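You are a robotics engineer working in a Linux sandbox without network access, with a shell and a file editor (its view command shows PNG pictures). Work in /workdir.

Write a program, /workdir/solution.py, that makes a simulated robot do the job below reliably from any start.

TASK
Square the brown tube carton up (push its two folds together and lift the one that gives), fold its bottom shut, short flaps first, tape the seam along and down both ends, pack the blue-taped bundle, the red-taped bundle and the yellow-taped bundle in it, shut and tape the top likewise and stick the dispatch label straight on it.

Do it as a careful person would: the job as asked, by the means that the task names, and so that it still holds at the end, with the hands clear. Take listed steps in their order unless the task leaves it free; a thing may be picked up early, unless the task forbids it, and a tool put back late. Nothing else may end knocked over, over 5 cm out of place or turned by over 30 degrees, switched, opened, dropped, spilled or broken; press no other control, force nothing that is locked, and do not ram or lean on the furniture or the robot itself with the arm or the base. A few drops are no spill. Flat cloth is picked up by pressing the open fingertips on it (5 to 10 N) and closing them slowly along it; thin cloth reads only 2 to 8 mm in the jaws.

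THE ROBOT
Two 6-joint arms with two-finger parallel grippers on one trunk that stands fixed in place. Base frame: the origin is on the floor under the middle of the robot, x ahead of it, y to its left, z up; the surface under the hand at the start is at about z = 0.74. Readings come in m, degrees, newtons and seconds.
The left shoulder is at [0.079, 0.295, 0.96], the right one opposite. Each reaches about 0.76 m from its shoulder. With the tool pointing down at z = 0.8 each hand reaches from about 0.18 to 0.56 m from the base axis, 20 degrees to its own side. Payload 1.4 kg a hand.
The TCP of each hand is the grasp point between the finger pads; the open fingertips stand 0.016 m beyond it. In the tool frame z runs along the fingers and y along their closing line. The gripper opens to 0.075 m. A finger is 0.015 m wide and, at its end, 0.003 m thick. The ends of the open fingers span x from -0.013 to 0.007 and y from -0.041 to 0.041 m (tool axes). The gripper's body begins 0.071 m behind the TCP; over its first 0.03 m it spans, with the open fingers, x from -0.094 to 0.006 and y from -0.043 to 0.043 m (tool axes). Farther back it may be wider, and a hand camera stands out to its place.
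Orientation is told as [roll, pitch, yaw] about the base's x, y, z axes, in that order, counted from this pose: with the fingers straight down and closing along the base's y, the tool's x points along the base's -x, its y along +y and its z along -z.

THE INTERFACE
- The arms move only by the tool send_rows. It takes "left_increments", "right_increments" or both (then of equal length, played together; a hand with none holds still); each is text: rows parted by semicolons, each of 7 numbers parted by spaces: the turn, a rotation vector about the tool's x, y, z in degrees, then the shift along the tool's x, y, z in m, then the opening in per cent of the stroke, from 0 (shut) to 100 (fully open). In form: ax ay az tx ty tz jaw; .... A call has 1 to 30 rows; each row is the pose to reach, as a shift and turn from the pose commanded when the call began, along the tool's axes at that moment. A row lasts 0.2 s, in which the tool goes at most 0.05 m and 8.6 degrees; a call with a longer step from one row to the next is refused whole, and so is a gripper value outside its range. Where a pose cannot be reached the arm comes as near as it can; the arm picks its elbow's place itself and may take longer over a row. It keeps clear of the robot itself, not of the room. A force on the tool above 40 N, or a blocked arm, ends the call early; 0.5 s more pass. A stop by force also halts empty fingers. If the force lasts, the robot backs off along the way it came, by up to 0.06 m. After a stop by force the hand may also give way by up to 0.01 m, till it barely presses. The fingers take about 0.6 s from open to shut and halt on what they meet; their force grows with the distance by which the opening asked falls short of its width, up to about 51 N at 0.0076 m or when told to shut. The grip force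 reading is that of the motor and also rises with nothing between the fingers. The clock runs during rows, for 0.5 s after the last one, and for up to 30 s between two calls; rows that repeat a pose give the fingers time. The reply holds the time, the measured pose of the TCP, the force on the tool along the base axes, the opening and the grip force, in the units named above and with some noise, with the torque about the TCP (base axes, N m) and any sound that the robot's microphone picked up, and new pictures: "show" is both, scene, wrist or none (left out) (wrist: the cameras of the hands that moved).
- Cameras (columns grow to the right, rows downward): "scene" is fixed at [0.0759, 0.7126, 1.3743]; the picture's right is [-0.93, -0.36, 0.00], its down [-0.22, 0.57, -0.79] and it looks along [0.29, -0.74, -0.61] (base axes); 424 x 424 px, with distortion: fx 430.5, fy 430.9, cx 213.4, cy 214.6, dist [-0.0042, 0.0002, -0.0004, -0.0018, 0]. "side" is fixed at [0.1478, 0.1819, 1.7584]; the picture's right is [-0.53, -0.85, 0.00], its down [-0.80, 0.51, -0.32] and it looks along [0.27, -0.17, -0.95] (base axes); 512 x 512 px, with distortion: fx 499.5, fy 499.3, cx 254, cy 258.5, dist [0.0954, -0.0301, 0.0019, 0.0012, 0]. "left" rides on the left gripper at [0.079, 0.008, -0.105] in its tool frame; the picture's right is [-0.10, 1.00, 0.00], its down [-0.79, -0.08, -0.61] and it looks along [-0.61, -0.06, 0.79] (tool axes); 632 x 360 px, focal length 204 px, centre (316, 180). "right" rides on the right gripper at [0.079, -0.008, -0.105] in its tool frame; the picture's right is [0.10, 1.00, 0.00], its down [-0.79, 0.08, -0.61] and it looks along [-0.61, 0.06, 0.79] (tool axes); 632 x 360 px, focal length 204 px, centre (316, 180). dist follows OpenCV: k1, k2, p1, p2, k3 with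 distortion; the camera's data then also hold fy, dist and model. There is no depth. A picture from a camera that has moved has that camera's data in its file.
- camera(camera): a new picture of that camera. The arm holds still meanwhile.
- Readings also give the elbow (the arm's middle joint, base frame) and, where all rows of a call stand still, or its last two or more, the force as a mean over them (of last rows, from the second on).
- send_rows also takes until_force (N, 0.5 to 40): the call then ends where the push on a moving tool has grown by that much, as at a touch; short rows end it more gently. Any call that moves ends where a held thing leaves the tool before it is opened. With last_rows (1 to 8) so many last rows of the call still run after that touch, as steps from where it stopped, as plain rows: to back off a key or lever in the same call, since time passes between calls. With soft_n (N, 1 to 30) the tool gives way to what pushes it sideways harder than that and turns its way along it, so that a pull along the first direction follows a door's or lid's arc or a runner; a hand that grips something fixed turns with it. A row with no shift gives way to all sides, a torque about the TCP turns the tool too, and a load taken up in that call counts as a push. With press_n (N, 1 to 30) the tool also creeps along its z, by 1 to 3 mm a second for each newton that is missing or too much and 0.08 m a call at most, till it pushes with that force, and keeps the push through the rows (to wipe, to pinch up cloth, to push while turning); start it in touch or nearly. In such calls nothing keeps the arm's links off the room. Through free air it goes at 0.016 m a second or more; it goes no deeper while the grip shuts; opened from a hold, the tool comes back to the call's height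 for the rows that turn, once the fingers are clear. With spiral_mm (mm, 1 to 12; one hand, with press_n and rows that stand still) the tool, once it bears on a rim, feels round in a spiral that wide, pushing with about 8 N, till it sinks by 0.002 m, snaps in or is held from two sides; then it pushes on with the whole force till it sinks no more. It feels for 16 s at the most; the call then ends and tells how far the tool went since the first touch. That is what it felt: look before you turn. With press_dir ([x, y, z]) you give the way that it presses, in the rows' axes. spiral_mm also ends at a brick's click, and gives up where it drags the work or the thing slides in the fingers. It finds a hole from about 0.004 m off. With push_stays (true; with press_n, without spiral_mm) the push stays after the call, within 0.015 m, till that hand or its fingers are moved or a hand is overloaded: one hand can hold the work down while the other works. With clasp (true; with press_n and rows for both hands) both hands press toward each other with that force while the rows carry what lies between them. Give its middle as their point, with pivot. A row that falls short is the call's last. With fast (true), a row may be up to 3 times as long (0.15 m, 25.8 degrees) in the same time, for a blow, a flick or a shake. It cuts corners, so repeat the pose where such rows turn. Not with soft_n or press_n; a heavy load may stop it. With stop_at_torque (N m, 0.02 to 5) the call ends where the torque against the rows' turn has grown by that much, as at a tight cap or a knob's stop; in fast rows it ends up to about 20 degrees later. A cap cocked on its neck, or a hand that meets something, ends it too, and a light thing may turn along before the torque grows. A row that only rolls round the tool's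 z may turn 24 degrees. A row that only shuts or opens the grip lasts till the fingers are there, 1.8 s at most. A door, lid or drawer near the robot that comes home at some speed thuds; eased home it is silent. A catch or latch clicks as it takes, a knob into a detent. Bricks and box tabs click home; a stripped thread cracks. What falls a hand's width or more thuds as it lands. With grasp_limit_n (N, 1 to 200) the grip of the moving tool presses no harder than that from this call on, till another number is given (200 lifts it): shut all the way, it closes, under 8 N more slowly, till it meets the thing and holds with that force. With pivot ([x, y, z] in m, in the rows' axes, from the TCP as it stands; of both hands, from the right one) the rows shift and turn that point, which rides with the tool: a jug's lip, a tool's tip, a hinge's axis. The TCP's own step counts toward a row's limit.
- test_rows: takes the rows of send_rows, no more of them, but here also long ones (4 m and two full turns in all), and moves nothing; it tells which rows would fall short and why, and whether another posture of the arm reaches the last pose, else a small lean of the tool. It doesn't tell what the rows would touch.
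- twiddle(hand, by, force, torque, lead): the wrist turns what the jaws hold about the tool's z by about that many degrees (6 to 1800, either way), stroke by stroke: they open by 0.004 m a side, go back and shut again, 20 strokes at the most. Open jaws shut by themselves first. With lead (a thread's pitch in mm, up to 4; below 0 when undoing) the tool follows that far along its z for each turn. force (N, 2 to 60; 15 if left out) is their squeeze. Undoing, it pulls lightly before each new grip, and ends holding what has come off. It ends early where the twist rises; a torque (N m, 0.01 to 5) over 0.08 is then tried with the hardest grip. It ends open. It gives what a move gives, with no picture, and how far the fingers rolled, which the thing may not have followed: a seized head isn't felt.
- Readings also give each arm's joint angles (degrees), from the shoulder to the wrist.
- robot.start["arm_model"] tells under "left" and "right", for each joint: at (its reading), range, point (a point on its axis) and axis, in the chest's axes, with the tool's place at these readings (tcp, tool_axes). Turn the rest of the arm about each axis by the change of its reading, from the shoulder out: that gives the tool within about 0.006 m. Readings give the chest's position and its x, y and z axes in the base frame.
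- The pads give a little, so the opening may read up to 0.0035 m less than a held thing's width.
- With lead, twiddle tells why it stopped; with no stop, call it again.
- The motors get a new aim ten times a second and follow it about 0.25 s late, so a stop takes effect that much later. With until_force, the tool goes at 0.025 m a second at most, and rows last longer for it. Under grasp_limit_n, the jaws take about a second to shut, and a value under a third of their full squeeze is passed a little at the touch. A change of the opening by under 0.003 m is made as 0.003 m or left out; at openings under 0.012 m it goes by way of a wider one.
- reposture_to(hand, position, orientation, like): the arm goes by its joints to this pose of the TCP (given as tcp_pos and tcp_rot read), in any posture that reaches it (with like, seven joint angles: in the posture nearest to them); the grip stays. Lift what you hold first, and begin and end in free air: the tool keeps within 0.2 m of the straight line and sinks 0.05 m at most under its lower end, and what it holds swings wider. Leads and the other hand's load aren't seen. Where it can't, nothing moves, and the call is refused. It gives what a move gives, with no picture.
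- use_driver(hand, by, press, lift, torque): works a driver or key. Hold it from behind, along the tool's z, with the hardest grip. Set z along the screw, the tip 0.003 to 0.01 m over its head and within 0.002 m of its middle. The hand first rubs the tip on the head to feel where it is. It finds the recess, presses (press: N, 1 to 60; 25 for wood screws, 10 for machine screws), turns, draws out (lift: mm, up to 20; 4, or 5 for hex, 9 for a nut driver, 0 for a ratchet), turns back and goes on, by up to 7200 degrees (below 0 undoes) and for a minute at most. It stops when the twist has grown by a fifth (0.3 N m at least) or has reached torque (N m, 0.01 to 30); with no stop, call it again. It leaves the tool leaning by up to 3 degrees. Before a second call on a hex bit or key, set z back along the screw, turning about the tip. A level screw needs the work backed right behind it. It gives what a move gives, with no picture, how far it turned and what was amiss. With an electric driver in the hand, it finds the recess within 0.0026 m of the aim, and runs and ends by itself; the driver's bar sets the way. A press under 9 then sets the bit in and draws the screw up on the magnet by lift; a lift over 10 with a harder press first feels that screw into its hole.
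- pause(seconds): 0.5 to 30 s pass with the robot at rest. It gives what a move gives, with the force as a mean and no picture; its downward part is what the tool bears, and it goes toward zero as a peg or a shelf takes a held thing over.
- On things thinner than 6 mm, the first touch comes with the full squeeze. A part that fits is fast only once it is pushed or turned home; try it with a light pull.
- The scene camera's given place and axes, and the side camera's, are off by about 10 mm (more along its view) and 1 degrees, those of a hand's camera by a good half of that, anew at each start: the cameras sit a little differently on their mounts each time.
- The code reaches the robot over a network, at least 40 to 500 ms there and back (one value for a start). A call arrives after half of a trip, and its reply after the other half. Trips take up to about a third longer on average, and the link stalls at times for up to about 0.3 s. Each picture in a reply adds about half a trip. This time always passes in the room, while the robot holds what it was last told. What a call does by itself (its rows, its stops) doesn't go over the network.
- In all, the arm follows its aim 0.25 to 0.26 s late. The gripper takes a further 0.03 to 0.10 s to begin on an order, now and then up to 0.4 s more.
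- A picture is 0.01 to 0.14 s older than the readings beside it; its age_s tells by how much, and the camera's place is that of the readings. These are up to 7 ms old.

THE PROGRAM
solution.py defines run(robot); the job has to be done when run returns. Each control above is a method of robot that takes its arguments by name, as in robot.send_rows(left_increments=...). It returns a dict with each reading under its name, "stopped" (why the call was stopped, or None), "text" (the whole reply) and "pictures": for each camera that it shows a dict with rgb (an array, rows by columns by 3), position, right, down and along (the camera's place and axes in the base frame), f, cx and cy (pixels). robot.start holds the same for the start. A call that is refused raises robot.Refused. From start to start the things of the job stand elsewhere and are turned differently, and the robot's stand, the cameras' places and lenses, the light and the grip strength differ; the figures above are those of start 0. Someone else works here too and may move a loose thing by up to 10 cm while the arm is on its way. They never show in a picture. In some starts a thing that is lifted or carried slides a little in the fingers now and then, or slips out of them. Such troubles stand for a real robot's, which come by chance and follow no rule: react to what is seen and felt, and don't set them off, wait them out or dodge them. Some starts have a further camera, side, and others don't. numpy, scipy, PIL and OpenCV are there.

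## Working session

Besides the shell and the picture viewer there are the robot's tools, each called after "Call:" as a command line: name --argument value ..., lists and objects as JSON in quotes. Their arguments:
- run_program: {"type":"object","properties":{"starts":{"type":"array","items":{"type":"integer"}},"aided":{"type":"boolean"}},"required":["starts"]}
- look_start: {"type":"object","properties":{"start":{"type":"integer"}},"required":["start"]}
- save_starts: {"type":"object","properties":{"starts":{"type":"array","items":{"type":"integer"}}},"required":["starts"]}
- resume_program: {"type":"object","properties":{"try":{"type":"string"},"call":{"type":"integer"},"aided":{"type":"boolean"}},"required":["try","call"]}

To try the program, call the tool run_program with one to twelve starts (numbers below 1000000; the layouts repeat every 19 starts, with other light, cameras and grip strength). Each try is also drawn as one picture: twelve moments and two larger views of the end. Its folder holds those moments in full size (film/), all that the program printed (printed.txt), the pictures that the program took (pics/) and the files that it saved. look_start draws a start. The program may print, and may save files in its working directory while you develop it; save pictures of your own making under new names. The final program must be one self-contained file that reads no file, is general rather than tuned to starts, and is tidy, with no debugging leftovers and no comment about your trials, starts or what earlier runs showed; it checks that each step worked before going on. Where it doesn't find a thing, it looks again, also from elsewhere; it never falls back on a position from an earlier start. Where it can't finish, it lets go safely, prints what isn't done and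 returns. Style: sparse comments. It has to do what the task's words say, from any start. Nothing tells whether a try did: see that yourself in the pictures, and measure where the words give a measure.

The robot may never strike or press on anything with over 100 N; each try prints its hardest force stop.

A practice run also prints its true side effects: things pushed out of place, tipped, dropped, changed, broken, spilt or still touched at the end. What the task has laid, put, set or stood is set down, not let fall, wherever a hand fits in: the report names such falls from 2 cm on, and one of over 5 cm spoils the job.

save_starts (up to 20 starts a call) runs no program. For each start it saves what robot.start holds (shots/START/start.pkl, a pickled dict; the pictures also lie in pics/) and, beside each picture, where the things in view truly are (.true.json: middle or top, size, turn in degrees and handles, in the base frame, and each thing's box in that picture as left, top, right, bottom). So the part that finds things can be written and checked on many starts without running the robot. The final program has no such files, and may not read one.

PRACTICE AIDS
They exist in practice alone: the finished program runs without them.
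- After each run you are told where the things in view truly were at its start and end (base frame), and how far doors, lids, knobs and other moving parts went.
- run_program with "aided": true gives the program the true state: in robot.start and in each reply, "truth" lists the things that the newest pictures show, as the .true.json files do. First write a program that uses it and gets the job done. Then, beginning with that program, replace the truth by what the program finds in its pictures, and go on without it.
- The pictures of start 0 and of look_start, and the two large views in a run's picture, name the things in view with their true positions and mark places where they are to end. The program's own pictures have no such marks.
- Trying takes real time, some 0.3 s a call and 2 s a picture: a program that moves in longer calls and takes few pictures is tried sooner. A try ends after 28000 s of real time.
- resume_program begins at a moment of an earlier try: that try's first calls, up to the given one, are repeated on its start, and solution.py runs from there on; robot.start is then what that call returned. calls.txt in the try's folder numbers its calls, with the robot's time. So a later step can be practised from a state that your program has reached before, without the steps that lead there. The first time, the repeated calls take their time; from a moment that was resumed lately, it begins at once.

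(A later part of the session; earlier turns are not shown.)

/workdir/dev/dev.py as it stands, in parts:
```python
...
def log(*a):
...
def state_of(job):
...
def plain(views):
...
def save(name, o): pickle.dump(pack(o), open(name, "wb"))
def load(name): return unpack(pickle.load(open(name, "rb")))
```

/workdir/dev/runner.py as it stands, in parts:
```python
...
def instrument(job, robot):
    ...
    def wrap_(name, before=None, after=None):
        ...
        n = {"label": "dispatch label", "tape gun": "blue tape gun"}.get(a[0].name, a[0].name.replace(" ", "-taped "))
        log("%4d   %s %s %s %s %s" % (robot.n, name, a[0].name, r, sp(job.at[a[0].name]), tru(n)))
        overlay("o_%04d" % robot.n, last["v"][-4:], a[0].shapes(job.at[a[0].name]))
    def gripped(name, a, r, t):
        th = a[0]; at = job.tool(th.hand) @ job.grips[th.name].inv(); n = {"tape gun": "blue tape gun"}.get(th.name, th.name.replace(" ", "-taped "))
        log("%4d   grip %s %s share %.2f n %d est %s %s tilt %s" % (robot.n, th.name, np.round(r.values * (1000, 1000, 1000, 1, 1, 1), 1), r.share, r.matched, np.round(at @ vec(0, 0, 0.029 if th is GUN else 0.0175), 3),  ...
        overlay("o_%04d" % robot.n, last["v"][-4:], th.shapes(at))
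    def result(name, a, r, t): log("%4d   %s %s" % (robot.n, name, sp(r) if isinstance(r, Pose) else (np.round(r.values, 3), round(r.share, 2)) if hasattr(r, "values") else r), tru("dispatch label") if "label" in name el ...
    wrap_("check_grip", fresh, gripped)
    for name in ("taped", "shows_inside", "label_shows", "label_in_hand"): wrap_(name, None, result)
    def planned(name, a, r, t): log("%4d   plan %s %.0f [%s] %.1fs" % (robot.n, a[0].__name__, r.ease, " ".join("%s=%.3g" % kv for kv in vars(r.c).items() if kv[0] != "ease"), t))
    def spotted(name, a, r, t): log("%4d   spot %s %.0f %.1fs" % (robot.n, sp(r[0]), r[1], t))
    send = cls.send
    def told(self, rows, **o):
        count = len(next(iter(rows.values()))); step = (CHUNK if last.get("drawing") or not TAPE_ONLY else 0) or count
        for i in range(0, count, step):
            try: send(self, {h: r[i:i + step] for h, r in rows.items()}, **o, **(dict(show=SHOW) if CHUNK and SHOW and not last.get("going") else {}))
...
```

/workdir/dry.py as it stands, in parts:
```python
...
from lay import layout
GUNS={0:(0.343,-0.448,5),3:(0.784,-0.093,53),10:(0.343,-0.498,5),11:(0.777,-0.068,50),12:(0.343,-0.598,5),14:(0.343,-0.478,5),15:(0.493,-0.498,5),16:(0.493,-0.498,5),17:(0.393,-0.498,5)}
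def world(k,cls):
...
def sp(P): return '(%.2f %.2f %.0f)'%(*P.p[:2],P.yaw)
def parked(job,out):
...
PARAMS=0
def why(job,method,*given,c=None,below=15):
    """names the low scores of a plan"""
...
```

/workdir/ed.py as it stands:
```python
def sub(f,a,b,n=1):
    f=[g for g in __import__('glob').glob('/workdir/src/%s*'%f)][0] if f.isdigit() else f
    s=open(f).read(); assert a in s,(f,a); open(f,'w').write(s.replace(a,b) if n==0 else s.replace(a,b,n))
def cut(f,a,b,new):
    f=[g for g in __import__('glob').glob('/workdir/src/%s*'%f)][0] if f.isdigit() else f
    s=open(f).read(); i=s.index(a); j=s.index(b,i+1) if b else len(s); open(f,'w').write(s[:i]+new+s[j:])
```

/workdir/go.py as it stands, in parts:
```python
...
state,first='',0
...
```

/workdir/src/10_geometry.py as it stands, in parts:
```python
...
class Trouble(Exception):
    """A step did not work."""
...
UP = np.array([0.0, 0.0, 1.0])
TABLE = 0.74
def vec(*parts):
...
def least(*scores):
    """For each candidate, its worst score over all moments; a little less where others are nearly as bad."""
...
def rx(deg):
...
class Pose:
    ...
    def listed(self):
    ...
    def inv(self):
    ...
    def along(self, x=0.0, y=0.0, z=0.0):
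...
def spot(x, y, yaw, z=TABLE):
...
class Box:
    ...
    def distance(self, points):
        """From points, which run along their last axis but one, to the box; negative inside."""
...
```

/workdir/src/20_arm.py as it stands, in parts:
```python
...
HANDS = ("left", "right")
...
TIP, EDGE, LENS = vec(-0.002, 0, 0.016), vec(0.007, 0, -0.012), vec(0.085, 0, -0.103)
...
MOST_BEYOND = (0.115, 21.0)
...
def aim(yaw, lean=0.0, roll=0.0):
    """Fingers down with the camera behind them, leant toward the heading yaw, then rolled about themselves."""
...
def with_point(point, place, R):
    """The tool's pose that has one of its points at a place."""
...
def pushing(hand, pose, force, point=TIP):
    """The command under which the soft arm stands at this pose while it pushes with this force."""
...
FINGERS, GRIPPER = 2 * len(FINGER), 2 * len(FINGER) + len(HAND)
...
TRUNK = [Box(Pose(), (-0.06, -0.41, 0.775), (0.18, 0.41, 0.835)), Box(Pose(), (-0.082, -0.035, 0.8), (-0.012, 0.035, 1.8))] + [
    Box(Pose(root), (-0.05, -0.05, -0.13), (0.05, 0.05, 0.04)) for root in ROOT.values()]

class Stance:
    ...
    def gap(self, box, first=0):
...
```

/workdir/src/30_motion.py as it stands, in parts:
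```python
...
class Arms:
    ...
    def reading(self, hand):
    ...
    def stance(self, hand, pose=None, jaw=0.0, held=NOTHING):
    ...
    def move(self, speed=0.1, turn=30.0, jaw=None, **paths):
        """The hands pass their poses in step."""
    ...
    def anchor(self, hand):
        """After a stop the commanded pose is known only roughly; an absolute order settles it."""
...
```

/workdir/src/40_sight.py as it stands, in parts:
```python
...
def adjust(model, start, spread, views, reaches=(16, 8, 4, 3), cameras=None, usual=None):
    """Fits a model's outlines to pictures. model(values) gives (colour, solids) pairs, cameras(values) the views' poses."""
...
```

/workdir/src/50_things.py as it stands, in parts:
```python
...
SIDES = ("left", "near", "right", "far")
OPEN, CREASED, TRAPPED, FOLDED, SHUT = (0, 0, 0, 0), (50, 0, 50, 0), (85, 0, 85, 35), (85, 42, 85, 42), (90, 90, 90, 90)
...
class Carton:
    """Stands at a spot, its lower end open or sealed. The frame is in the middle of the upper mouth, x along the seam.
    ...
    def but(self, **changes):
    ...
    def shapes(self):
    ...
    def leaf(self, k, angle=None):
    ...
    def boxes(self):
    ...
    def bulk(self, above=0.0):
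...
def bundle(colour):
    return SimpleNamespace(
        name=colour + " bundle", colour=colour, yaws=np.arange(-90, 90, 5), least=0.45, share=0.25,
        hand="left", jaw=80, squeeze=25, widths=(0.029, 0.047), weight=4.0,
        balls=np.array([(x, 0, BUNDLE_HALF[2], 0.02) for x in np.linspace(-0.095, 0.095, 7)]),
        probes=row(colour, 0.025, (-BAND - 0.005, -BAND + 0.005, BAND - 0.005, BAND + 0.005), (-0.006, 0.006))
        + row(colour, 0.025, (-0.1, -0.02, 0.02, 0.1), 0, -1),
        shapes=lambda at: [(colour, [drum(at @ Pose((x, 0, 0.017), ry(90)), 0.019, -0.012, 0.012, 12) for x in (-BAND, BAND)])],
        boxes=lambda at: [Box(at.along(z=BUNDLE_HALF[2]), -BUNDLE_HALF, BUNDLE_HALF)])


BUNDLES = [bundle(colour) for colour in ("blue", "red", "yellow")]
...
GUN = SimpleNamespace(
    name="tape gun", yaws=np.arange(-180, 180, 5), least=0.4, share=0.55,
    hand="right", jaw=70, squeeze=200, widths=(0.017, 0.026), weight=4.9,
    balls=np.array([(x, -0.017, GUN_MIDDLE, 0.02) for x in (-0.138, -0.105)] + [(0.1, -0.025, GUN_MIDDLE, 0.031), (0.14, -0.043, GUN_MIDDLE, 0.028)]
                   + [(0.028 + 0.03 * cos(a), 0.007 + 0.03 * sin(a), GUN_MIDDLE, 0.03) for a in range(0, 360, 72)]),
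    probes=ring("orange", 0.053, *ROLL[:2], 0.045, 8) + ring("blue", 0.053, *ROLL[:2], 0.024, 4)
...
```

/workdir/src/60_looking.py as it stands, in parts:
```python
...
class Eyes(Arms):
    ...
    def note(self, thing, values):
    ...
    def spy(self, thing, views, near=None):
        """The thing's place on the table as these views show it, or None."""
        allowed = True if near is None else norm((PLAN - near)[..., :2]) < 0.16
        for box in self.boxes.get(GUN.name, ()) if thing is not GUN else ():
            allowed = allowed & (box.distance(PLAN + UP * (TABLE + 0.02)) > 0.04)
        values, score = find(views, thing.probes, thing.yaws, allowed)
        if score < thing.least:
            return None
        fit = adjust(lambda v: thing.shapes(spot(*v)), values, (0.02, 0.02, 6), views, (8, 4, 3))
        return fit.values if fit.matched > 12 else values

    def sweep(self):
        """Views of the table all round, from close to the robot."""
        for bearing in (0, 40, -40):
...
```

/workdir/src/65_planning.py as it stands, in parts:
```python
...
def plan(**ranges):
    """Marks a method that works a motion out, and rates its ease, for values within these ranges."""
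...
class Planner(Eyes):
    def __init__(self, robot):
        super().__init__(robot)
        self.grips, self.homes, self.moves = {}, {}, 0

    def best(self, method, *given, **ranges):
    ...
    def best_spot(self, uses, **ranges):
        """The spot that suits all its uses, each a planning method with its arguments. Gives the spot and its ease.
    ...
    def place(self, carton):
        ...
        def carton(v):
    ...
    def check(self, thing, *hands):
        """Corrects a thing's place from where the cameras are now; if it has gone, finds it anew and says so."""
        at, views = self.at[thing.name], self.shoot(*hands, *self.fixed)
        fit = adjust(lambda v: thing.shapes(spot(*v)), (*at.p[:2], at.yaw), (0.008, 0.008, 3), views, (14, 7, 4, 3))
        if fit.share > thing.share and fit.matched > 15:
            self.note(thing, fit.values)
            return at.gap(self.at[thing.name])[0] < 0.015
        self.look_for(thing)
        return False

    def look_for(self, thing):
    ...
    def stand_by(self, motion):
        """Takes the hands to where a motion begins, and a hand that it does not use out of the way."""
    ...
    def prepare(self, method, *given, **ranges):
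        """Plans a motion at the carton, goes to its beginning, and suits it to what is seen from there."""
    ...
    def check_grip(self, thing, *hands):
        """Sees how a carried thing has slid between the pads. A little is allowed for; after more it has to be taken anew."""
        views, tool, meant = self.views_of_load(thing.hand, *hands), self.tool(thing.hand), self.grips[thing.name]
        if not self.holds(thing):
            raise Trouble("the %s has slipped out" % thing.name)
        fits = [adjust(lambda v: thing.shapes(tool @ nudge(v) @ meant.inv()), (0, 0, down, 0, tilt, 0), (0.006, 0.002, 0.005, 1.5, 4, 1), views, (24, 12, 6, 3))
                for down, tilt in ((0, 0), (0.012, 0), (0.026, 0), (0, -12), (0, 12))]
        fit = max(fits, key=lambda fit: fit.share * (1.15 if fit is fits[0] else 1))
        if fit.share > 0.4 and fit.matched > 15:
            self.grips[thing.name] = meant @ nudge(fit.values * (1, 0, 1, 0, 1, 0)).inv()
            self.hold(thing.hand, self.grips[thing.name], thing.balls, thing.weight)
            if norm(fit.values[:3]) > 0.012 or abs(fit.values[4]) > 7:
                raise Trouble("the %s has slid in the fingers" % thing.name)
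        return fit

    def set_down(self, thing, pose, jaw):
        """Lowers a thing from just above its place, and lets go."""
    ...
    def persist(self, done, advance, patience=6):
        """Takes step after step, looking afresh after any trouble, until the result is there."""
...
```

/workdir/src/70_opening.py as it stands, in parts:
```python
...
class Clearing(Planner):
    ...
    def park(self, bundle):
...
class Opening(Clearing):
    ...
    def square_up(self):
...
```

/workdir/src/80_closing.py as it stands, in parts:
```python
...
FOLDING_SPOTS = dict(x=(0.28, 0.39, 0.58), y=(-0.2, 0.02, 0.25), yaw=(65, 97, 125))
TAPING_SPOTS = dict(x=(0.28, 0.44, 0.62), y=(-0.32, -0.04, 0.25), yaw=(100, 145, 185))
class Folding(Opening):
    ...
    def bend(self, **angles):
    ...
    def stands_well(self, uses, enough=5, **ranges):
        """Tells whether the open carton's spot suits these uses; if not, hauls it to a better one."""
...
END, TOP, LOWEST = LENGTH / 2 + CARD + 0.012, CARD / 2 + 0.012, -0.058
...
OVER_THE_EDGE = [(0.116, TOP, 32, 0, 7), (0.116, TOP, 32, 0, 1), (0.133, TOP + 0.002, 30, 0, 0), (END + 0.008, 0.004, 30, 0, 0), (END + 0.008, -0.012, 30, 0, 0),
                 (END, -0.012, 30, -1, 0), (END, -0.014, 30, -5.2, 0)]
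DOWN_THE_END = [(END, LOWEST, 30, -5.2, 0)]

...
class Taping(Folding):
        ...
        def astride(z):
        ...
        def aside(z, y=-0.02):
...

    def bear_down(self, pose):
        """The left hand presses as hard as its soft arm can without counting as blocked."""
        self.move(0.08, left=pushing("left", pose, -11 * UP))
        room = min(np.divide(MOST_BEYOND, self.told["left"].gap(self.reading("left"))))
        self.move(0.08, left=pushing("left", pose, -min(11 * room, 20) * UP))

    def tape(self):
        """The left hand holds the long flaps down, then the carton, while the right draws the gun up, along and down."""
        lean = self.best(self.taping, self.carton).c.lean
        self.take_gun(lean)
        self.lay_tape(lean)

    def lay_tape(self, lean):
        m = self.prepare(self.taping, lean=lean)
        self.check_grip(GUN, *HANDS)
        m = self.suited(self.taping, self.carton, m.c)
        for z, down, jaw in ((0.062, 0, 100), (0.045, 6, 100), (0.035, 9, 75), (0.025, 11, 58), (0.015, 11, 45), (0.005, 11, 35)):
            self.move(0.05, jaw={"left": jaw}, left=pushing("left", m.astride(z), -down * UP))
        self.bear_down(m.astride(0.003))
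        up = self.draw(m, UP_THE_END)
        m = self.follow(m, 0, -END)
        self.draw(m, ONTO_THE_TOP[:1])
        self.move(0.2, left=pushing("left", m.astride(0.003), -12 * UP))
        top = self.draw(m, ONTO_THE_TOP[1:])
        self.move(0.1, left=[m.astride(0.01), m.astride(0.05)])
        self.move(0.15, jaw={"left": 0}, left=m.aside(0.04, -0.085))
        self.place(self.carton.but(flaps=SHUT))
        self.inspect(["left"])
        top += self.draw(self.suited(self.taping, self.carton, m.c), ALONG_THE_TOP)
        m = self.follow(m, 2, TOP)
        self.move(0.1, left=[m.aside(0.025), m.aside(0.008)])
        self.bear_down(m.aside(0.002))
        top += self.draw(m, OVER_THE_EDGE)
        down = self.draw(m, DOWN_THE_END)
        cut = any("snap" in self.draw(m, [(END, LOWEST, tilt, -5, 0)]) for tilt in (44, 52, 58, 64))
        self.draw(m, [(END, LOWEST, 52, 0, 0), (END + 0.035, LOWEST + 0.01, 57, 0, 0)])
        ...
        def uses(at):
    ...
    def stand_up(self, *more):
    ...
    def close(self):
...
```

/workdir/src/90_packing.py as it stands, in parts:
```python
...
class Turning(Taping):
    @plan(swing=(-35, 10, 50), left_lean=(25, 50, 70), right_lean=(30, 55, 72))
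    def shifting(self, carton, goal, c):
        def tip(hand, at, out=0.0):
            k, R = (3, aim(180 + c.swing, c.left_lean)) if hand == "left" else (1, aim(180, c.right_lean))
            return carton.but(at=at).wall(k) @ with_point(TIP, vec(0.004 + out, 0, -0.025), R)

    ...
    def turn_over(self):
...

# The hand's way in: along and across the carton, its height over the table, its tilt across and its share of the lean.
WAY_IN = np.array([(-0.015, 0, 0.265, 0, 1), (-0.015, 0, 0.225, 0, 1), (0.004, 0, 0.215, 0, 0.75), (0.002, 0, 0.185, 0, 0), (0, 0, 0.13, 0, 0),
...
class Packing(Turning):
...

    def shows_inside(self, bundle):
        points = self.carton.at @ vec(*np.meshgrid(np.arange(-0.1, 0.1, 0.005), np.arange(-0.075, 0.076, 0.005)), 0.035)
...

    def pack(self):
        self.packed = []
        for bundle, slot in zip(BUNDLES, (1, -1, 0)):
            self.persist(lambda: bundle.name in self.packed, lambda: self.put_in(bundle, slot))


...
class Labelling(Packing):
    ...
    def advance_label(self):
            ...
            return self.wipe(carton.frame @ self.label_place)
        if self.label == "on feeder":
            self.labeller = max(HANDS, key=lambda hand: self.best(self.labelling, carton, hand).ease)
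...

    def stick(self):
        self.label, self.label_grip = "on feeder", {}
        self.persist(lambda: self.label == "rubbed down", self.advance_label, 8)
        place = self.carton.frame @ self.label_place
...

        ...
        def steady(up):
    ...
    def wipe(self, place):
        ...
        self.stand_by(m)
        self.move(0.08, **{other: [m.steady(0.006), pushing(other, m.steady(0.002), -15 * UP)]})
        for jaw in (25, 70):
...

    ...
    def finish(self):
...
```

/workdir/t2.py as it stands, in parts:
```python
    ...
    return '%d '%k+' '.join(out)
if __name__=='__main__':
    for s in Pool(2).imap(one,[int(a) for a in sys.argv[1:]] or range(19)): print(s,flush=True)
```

```bash
cd /workdir && cp -r src old/src_122 && cat > p.py <<'E'
from ed import *
sub('20',"Box(Pose(root), (-0.05, -0.05, -0.13), (0.05, 0.05, 0.04))","Box(Pose(root), (-0.057, -0.057, -0.13), (0.057, 0.057, 0.048))")
sub('60',"(TABLE + 0.02)) > 0.04)","(TABLE + 0.02)) > 0.09)")
sub('60','''        if score < thing.least:
            return None
        fit = adjust(lambda v: thing.shapes(spot(*v)), values, (0.02, 0.02, 6), views, (8, 4, 3))
        return fit.values if fit.matched > 12 else values
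''','''        fit = adjust(lambda v: thing.shapes(spot(*v)), values, (0.02, 0.02, 6), views, (8, 4, 3))
        if score > thing.least * (0.6 if fit.share > 0.65 and fit.matched > 60 else 1):
            return fit.values if fit.matched > 12 else values
        return None
''')
sub('65',"self.grips, self.homes, self.moves = {}, {}, 0","self.grips, self.homes, self.moves, self.confirmed = {}, {}, 0, None")
sub('65','''        self.look_for(thing)
        return False
''','''        if at is self.confirmed:
            return True
        self.look_for(thing)
        self.confirmed = self.at[thing.name] if at.gap(self.at[thing.name])[0] < 0.01 else None
        return False
''')
sub('50',"squeeze=25","squeeze=40")
sub('65',"fit.share * (1.15 if fit is fits[0] else 1))\n        if fit.share > 0.4 and","fit.share * (1.25 if fit is fits[0] else 1))\n        if fit.share > 0.5 and")
cut('80','    def bear_down(self, pose):','    def tape(self):','''    def bear_down(self, hand, pose):
        """Presses as hard as the soft arm can without counting as blocked."""
        self.move(0.08, **{hand: pushing(hand, pose, -11 * UP)})
        room = min(np.divide(MOST_BEYOND, self.told[hand].gap(self.reading(hand))))
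        self.move(0.08, **{hand: pushing(hand, pose, -min(11 * room, 20) * UP)})

    def straddle(self, step, *given, **paths):
        """The flaps may slip out from between the left fingers as they go down, which stops a move but does no harm."""
        try:
            step(*given, **paths)
        except Trouble as trouble:
            if "(left hand): the held thing left" not in str(trouble):
                raise
            self.anchor("left")
            step(*given, **paths)

''')
sub('80','''            self.move(0.05, jaw={"left": jaw}, left=pushing("left", m.astride(z), -down * UP))
        self.bear_down(m.astride(0.003))''','''            self.straddle(self.move, 0.05, jaw={"left": jaw}, left=pushing("left", m.astride(z), -down * UP))
        self.straddle(self.bear_down, "left", m.astride(0.003))''')
sub('80','''        self.move(0.2, left=pushing("left", m.astride(0.003), -12 * UP))''','''        self.straddle(self.move, 0.2, left=pushing("left", m.astride(0.003), -12 * UP))''')
sub('80','''        self.move(0.1, left=[m.astride(0.01), m.astride(0.05)])''','''        self.straddle(self.move, 0.1, left=[m.astride(0.01), m.astride(0.05)])''')
sub('80',"self.bear_down(m.aside(0.002))",'self.bear_down("left", m.aside(0.002))')
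sub('80',"(END, -0.014, 30, -5.2, 0)]\nDOWN_THE_END = [(END, LOWEST, 30, -5.2, 0)]","(END, -0.014, 30, -5.7, 0)]\nDOWN_THE_END = [(END, LOWEST, 30, -5.7, 0)]")
sub('90','''        self.move(0.08, **{other: [m.steady(0.006), pushing(other, m.steady(0.002), -15 * UP)]})''','''        self.move(0.08, **{other: m.steady(0.006)})
        self.bear_down(other, m.steady(0.002))''')
cut('90',"# The hand's way in","    def shows_inside",'''# The hand's way in: its place along the carton, its height over the table, and its shares of the lean and of the way to a slot.
WAY_IN = np.array([(-0.015, 0.265, 1, 0), (-0.015, 0.225, 1, 0), (0.004, 0.215, 0.75, 0), (0.002, 0.185, 0, 0), (0, 0.13, 0, 0),
                   (0, 0.09, 0, 0.46), (0, 0.055, 0, 1), (0, 0.036, 0, 1)])


class Packing(Turning):
    @plan(lean=(10, 20, 24), near_tilt=(3, 10, 17, 1), far_tilt=(-26, -18, -12, 1), middle_tilt=(-14, -2, 6, 1))
    def packing(self, carton, c):
        slots = (0.041, c.near_tilt), (-0.047, c.far_tilt), (-0.003, c.middle_tilt)

        def put(slot, along, height, leant, aside):
            across, tilt = slots[slot]
            return carton.at @ Pose(vec(along, aside * across, height), rx(aside * tilt) @ aim(180, leant * c.lean))

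        above = self.stance("left", put(0, *WAY_IN[[0, 2, 3]].T[..., None]))
        inside = [self.stance("left", put(slot, *WAY_IN[6:].T[..., None])) for slot in range(3)]
        ease = least(*map(self.ease, [above, *inside]), *[15 + arm.gap(carton.leaf(k), FINGERS) for arm in inside for k in range(4)])
        return SimpleNamespace(ease=ease, put=put, ready={"left": (put(0, *WAY_IN[0]), 0)})

    def put_in(self, bundle, slot):
        if self.best(self.taking, self.at[bundle.name], bundle, lean=(0, 0, 0)).ease < 5:
            self.park(bundle)
        self.lift(bundle, self.taking, bundle, lean=(0, 0, 0))
        m, meant = self.prepare(self.packing), self.grips[bundle.name]
        self.check_grip(bundle, "left")
        way = (m.put(slot, *WAY_IN.T) @ meant.inv() @ self.grips[bundle.name]).listed()
        self.move(0.06, left=way[:-1])
        self.set_down(bundle, way[-1], 62)
        self.move(0.1, left=[way[-1].along(z=-0.04), m.put(slot, 0, vec(0.14, 0.2, 0.245), vec(0, 0.25, 0.75), 0)])
        if not self.shows_inside(bundle):
            self.look_for(bundle)
            raise Trouble("the %s is not in the carton" % bundle.name)
        self.packed.append(bundle.name)

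    def advance_packing(self, bundle, slot):
        if self.carton.bulk().distance(self.at[bundle.name].p[None] + 0.03 * UP) < -0.01:
            self.stand_by(self.best(self.packing, self.carton))
            if self.shows_inside(bundle):
                del self.boxes[bundle.name]
                return self.packed.append(bundle.name)
            self.look_for(bundle)
        elif self.stands_well(lambda carton: [(self.packing, carton)], 3, **FOLDING_SPOTS):
            self.put_in(bundle, slot)

''')
sub('90','''        for bundle, slot in zip(BUNDLES, (1, -1, 0)):
            self.persist(lambda: bundle.name in self.packed, lambda: self.put_in(bundle, slot))''','''        for slot, bundle in enumerate(BUNDLES):
            self.persist(lambda: bundle.name in self.packed, lambda: self.advance_packing(bundle, slot))''')
sub('/workdir/dry.py',"3:(0.784,-0.093,53)","3:(0.742,-0.134,53)")
sub('/workdir/dry.py',"11:(0.777,-0.068,50)","11:(0.736,-0.109,50)")
sub('/workdir/dev/runner.py','''    wrap_("check_grip", fresh, gripped)''','''    adjust_ = adjust
    def adjusted(*a, **k): r = adjust_(*a, **k); last["fits"] = last.get("fits", [])[-4:] + [r]; return r
    globals()["adjust"] = adjusted; check_grip = cls.check_grip
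    def regripped(self, th, *h):
        try: return check_grip(self, th, *h)
        except Trouble:
            log("%4d   fits %s" % (robot.n, [(np.round(r.values * (1000, 1000, 1000, 1, 1, 1))[::2].tolist(), round(float(r.share), 2), int(r.matched)) for r in last["fits"] if len(r.values) == 6])); save("v_%d.pkl" % robot.n, plain(last["v"])); save("ck_%d.pkl" % robot.n, state_of(job)); raise
    cls.check_grip = regripped
    wrap_("check_grip", fresh, gripped)''')
E
./py p.py && cat > t3.py <<'E'
from dry import *
from multiprocessing import Pool
class Dry(Labelling):
    def say(s,name,method,*given,**r):
        m=s.best(method,*given,**r); s.out.append('%s %.0f'%(name,m.ease))
        if m.ease<LOWEST: s.out.append('{'+why(s,method,*given,c=m.c)+'}')
        if m.ease<-7: raise Trouble('no room')
        return m
    def free_hands(s): raise KeyError('stuck')
    def slide(s,goal): s.say('slide'+sp(goal),s.sliding,s.carton,goal); s.place(s.carton.but(at=goal))
    def crack(s): s.say('crack',s.cracking,s.carton); s.cracked=True
    def square(s): s.say('sq',s.squaring,s.carton); s.place(s.carton.but(corner=88))
    def stand(s,hand,goal):
        s.say('stand'+hand[0]+sp(goal),s.standing,s.carton,hand,goal); s.place(Carton(goal,90,OPEN,s.carton.sealed))
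    def crease(s,k): s.say('cr',s.creasing,s.carton,k); s.bend(**{SIDES[k]:52})
    def trap(s): s.say('trap',s.trapping,s.carton); s.bend(left=86,right=86,far=32)
    def roll_in(s,k,h): s.say('roll'+h[0],s.rolling,s.carton,k,h); s.bend(**{SIDES[k]:30})
    def haul(s,k,h,goal): s.say('haul%d%s'%(k,h[0])+sp(goal),s.hauling,s.carton,k,h,goal); s.place(s.carton.but(at=goal))
    def flatten(s): s.say('flat',s.flattening,s.carton); s.bend(near=50,far=50)
    def turn_gun(s,goal): s.homes.setdefault(GUN.name,s.at[GUN.name]); s.say('gun'+sp(goal),s.turning,s.at[GUN.name],goal); s.note(GUN,(*goal.p[:2],goal.yaw))
    def lift(s,th,method,*g,**r): s.say('lift',method,s.at[th.name],*g,**r)
    def lay_tape(s,lean): s.say('tape',s.taping,s.carton,lean=lean); s.place(s.carton.but(flaps=SHUT)); s.strip_whole=True
    def shift(s,goal): s.say('shift'+sp(goal),s.shifting,s.carton,goal); s.place(s.carton.but(at=goal))
    def topple(s): s.place(s.say('topple',s.toppling,s.carton).lying)
    def put_in(s,b,slot): s.say('take',s.taking,s.at[b.name],b,lean=(0,0,0)); slot or s.say('pack',s.packing,s.carton); s.packed.append(b.name); del s.boxes[b.name]
    def take_label(s,hand,m): s.say('label'+hand[0],s.labelling,s.carton,hand); return True
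    def lay_label(s,hand,m): s.label='laid'
    def wipe(s,place): s.say('wipe',s.wiping,s.carton,max(HANDS,key=lambda h:s.best(s.wiping,s.carton,h,place).ease),place); s.label='rubbed down'
    def rest(s,*a): pass
    def stick(s): s.label,s.label_grip="on feeder",{}; s.persist(lambda: s.label=="rubbed down",s.advance_label,8)
def one(k):
    t=time.time(); job=world(k,Dry); job.out=[]; parked(job,[])
    try:
        job.square_up(); job.stand_up(); job.close(); job.turn_over(); job.stand_up(job.packing); job.pack(); job.close(); job.stick(); job.finish()
    except KeyError: job.out.append('STUCK')
    o=job.out
    if SHORT: o=[x for x in o if x[0]=='{' or x=='STUCK' or '(' in x and SHORT<2 or float(x.split()[-1])<6]
    return '%d: '%k+' '.join(o)+' %.0fs'%(time.time()-t)
import os
LOWEST=int(os.environ.get('LOW',0)); SHORT=int(os.environ.get('SHORT',2))
if __name__=='__main__':
    for s in Pool(2).imap(one,[int(a) for a in sys.argv[1:]] or range(19)): print(s,flush=True)
E
time ./py t3.py 2>&1 | cut -c1-700
```

```text
Still running in the background as job /tmp/bash_jobs.1000/c4417872e2c2 (pid 14440).
```

```bash
cat /tmp/bash_jobs.1000/c4417872e2c2/rc; cat /tmp/bash_jobs.1000/c4417872e2c2/stdout | cut -c1-700; cat /tmp/bash_jobs.1000/c4417872e2c2/stderr | tail -5; ps aux | grep t3.py | head -5
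```

```text
agent    14480  0.0  0.0   4320  2664 ?        S    00:50   0:00 grep t3.pycat: /tmp/bash_jobs.1000/c4417872e2c2/rc: No such file or directory
```

```bash
sleep 45; cat /tmp/bash_jobs.1000/c4417872e2c2/rc; cat /tmp/bash_jobs.1000/c4417872e2c2/stdout | cut -c1-700; cat /tmp/bash_jobs.1000/c4417872e2c2/stderr | tail -5; cat /workdir/py
```

```text
#!/bin/bash
cd /workdir; OMP_NUM_THREADS=1 PYTHONPATH=/workdir:$PYTHONPATH exec python3 "$@"cat: /tmp/bash_jobs.1000/c4417872e2c2/rc: No such file or directory
```

```bash
cat /tmp/bash_jobs.1000/c4417872e2c2/stdout | cut -c1-700; cat /tmp/bash_jobs.1000/c4417872e2c2/stderr | tail -5
```

```text
0: crack 1 sq 2 tape 5 146s
1:  122s
2:  117s
3:  115s
4:  113s
5:  103s
6:  111s
7:  103s
8:  115s
9:  107s
10: shift(0.35 -0.12 178) 2 labelr -12 {labelling -12 1:R.16-avoid0@0=-11 2:Rq4@0=-7} STUCK 134s
11:  121s
12:  104s
13:  105s
14:  116s
15:  121s
16:  115s
17:  126s
18:  126s

real	19m20.627s
user	32m58.042s
sys	2m47.554s
```

```bash
cd /workdir && cat > t.py <<'E'
from t3 import *
job=world(10,Dry); job.out=[]; parked(job,[])
try: job.square_up(); job.stand_up(); job.close(); job.turn_over(); job.stand_up(job.packing); job.pack(); job.close()
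except KeyError: pass
print(' '.join(job.out)); save('/tmp/j10.pkl',{k:v for k,v in state_of(job).items() if k!='out'})
c=job.carton; print(sp(c.at),{n:sp(p) for n,p in job.at.items()})
for hand in HANDS:
    print(why(job,job.labelling,c,hand))
    goal,e=job.best_spot(lambda at: [(job.labelling, c.but(at=at), hand), (job.shifting, c, at)], x=(0.3, c.at.p[0], 0.6), y=(-0.3, c.at.p[1], 0.25), yaw=(100, c.at.yaw % 360, 200))
    print(hand,sp(goal),e,why(job,job.labelling,c.but(at=goal),hand),why(job,job.shifting,c,goal))
print(why(job,job.shifting,c,c.at))
E
./py t.py | cut -c1-900
```

```text
slide(0.35 0.19 -92) 44 crack 14 sq 7 standr(0.39 -0.03 101) 30 cr 32 cr 35 trap 24 rolll 32 haul3l(0.35 -0.16 123) 21 flat 21 gun(0.28 -0.48 55) 53 lift 63 tape 12 shift(0.35 -0.12 178) 2 topple 33 standr(0.37 -0.01 83) 28 take 27 pack 12 take 27 take 33 cr 33 cr 32 trap 21 rollr 19 haul3l(0.35 -0.17 117) 22 flat 21 lift 15 tape 10
(0.35 -0.17 117) {'tape gun': '(0.28 -0.48 55)', 'blue bundle': '(0.28 0.57 109)', 'red bundle': '(0.35 0.62 114)', 'yellow bundle': '(0.41 0.68 -67)', 'label': '(0.52 -0.32 -9)', 'leaflet': '(0.51 -0.01 -2)'}
labelling -21 1:L.10-avoid0@1=-21 1:Lreach@1=-8 2:Lq6@2=-4
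left (0.34 -0.01 112) -18.81398023543337 labelling 23  shifting -19 1:R.20-trunk3@0=-19 1:Lreach@0=-6 1:L.20-leaflet0@3=14
labelling -12 1:R.16-avoid0@0=-11 2:Rq4@0=-7
right (0.34 -0.06 135) -18.81398051616842 labelling 23  shifting -19 1:R.20-trunk3@0=-19 1:Lreach@0=-6
shifting -19 1:R.20-trunk3@0=-19 1:Lreach@0=-6
```

```bash
cd /workdir && cat > p.py <<'E'
from ed import *
sub('90',"@plan(swing=(-35, 10, 50), left_lean=(25, 50, 70), right_lean=(30, 55, 72))","@plan(along=(-0.05, 0, 0.06, 8), swing=(-35, 10, 50), left_lean=(25, 50, 70), right_lean=(20, 55, 72))")
sub('90',"with_point(TIP, vec(0.004 + out, 0, -0.025), R)","with_point(TIP, vec(0.004 + out, (k - 2) * c.along, -0.025), R)")
E
./py p.py; cat > t.py <<'E'
from t3 import *
job=world(10,Dry); job.out=[]; job.__dict__.update(load('/tmp/j10.pkl')); PARAMS=1
import dry; dry.PARAMS=1
c=job.carton; print(why(job,job.shifting,c,c.at))
for hand in HANDS:
    goal,e=job.best_spot(lambda at: [(job.labelling, c.but(at=at), hand), (job.shifting, c, at)], x=(0.3, c.at.p[0], 0.6), y=(-0.3, c.at.p[1], 0.25), yaw=(100, c.at.yaw % 360, 200))
    print(hand,sp(goal),e,why(job,job.shifting,c,goal))
    f=c.but(flaps=FOLDED); uses=lambda at: [(job.labelling, c.but(at=at), hand), (job.taping, f.but(at=at)),(job.flattening,f.but(at=at))]
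    goal,e=job.best_spot(uses, **TAPING_SPOTS); dry.PARAMS=0
    print(hand,sp(goal),e,[why(job,*u) for u in uses(goal)])
E
./py t.py | cut -c1-900
```

```text
shifting 13 [along=-0.0449 swing=50 left_lean=55.6 right_lean=20] 1:R.20-trunk3@0=14
left (0.34 -0.01 118) 14.923033801363609 shifting 13 [along=-0.0449 swing=50 left_lean=55.6 right_lean=20] 1:R.20-trunk3@0=14
left (0.41 -0.05 131) 3.2807772942971973 ['labelling 13 1:L.5-avoid0@1=14', 'taping 2 1:R.24-leaflet0@1=2 2:apart@2=6 1:apart@3=9 2:R.37-trunk1@3=10', 'flattening 32 ']
right (0.35 -0.06 139) 14.875536562135276 shifting 13 1:R.20-trunk3@0=14
right (0.40 -0.09 130) 8.720450617823603 ['labelling 20 ', 'taping 7 1:R.24-leaflet0@1=9 2:apart@2=9 2:R.37-trunk1@3=10', 'flattening 31 ']
```

```bash
cd /workdir && sed -i 's/right_lean=(20, 55, 72))/right_lean=(25, 55, 72))/' src/90_packing.py && python3 go.py ALL && cat sm.py | head -30
```

```text
"""sm.py BATCH: one paragraph per run"""
import sys,glob,re,os
for d in sorted(glob.glob('runs/%s*'%sys.argv[1]),key=lambda d:(len(d),d)):
    if not os.path.exists(d+'/log.txt'): continue
    out=[]
    for l in open(d+'/log.txt'):
        l=l.rstrip(); m=re.match(r' *(\d+) +([A-Z_]{3,}) ?(.*)',l)
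        if m and m[2] not in ('TROUBLE','END','SLID'): out.append(m[2].lower()[:6]+('@'+m[1] if m[2] in('TAPE','STICK','CRACK','STAND','SHIFT','TOPPLE','FOLD','SLIDE','SQUARE') else ''))
        elif m: out.append('[%s %s %s]'%(m[1],m[2][0],re.sub(r'^in | +(?= )','',m[3])[:70]))
        elif re.match(r' *<\d+ ',l):
            t=re.sub(r'heard: ((rip|snap)(, )?)+$','',l.split('> ',1)[1])
            if t.strip(): out.append('<%s %s>'%(l.split()[0][1:],t[:70]))
        elif 'tape_shows False' in l or 'shows_inside False' in l: out.append('!'+l.split()[1])
    s=' '.join(x for x in out if x not in('survey','open_u','free_h','fold_n','drag')); s=re.sub(r'\b(\w+)( \1\b)+',lambda m:'%s*%d'%(m[1],len(m[0].split())),s)
    print(d.split('start')[-1]+':',s[:int(os.environ.get('W',900))],'|',open(d+'/printed.txt').read().strip()[-200:])
```

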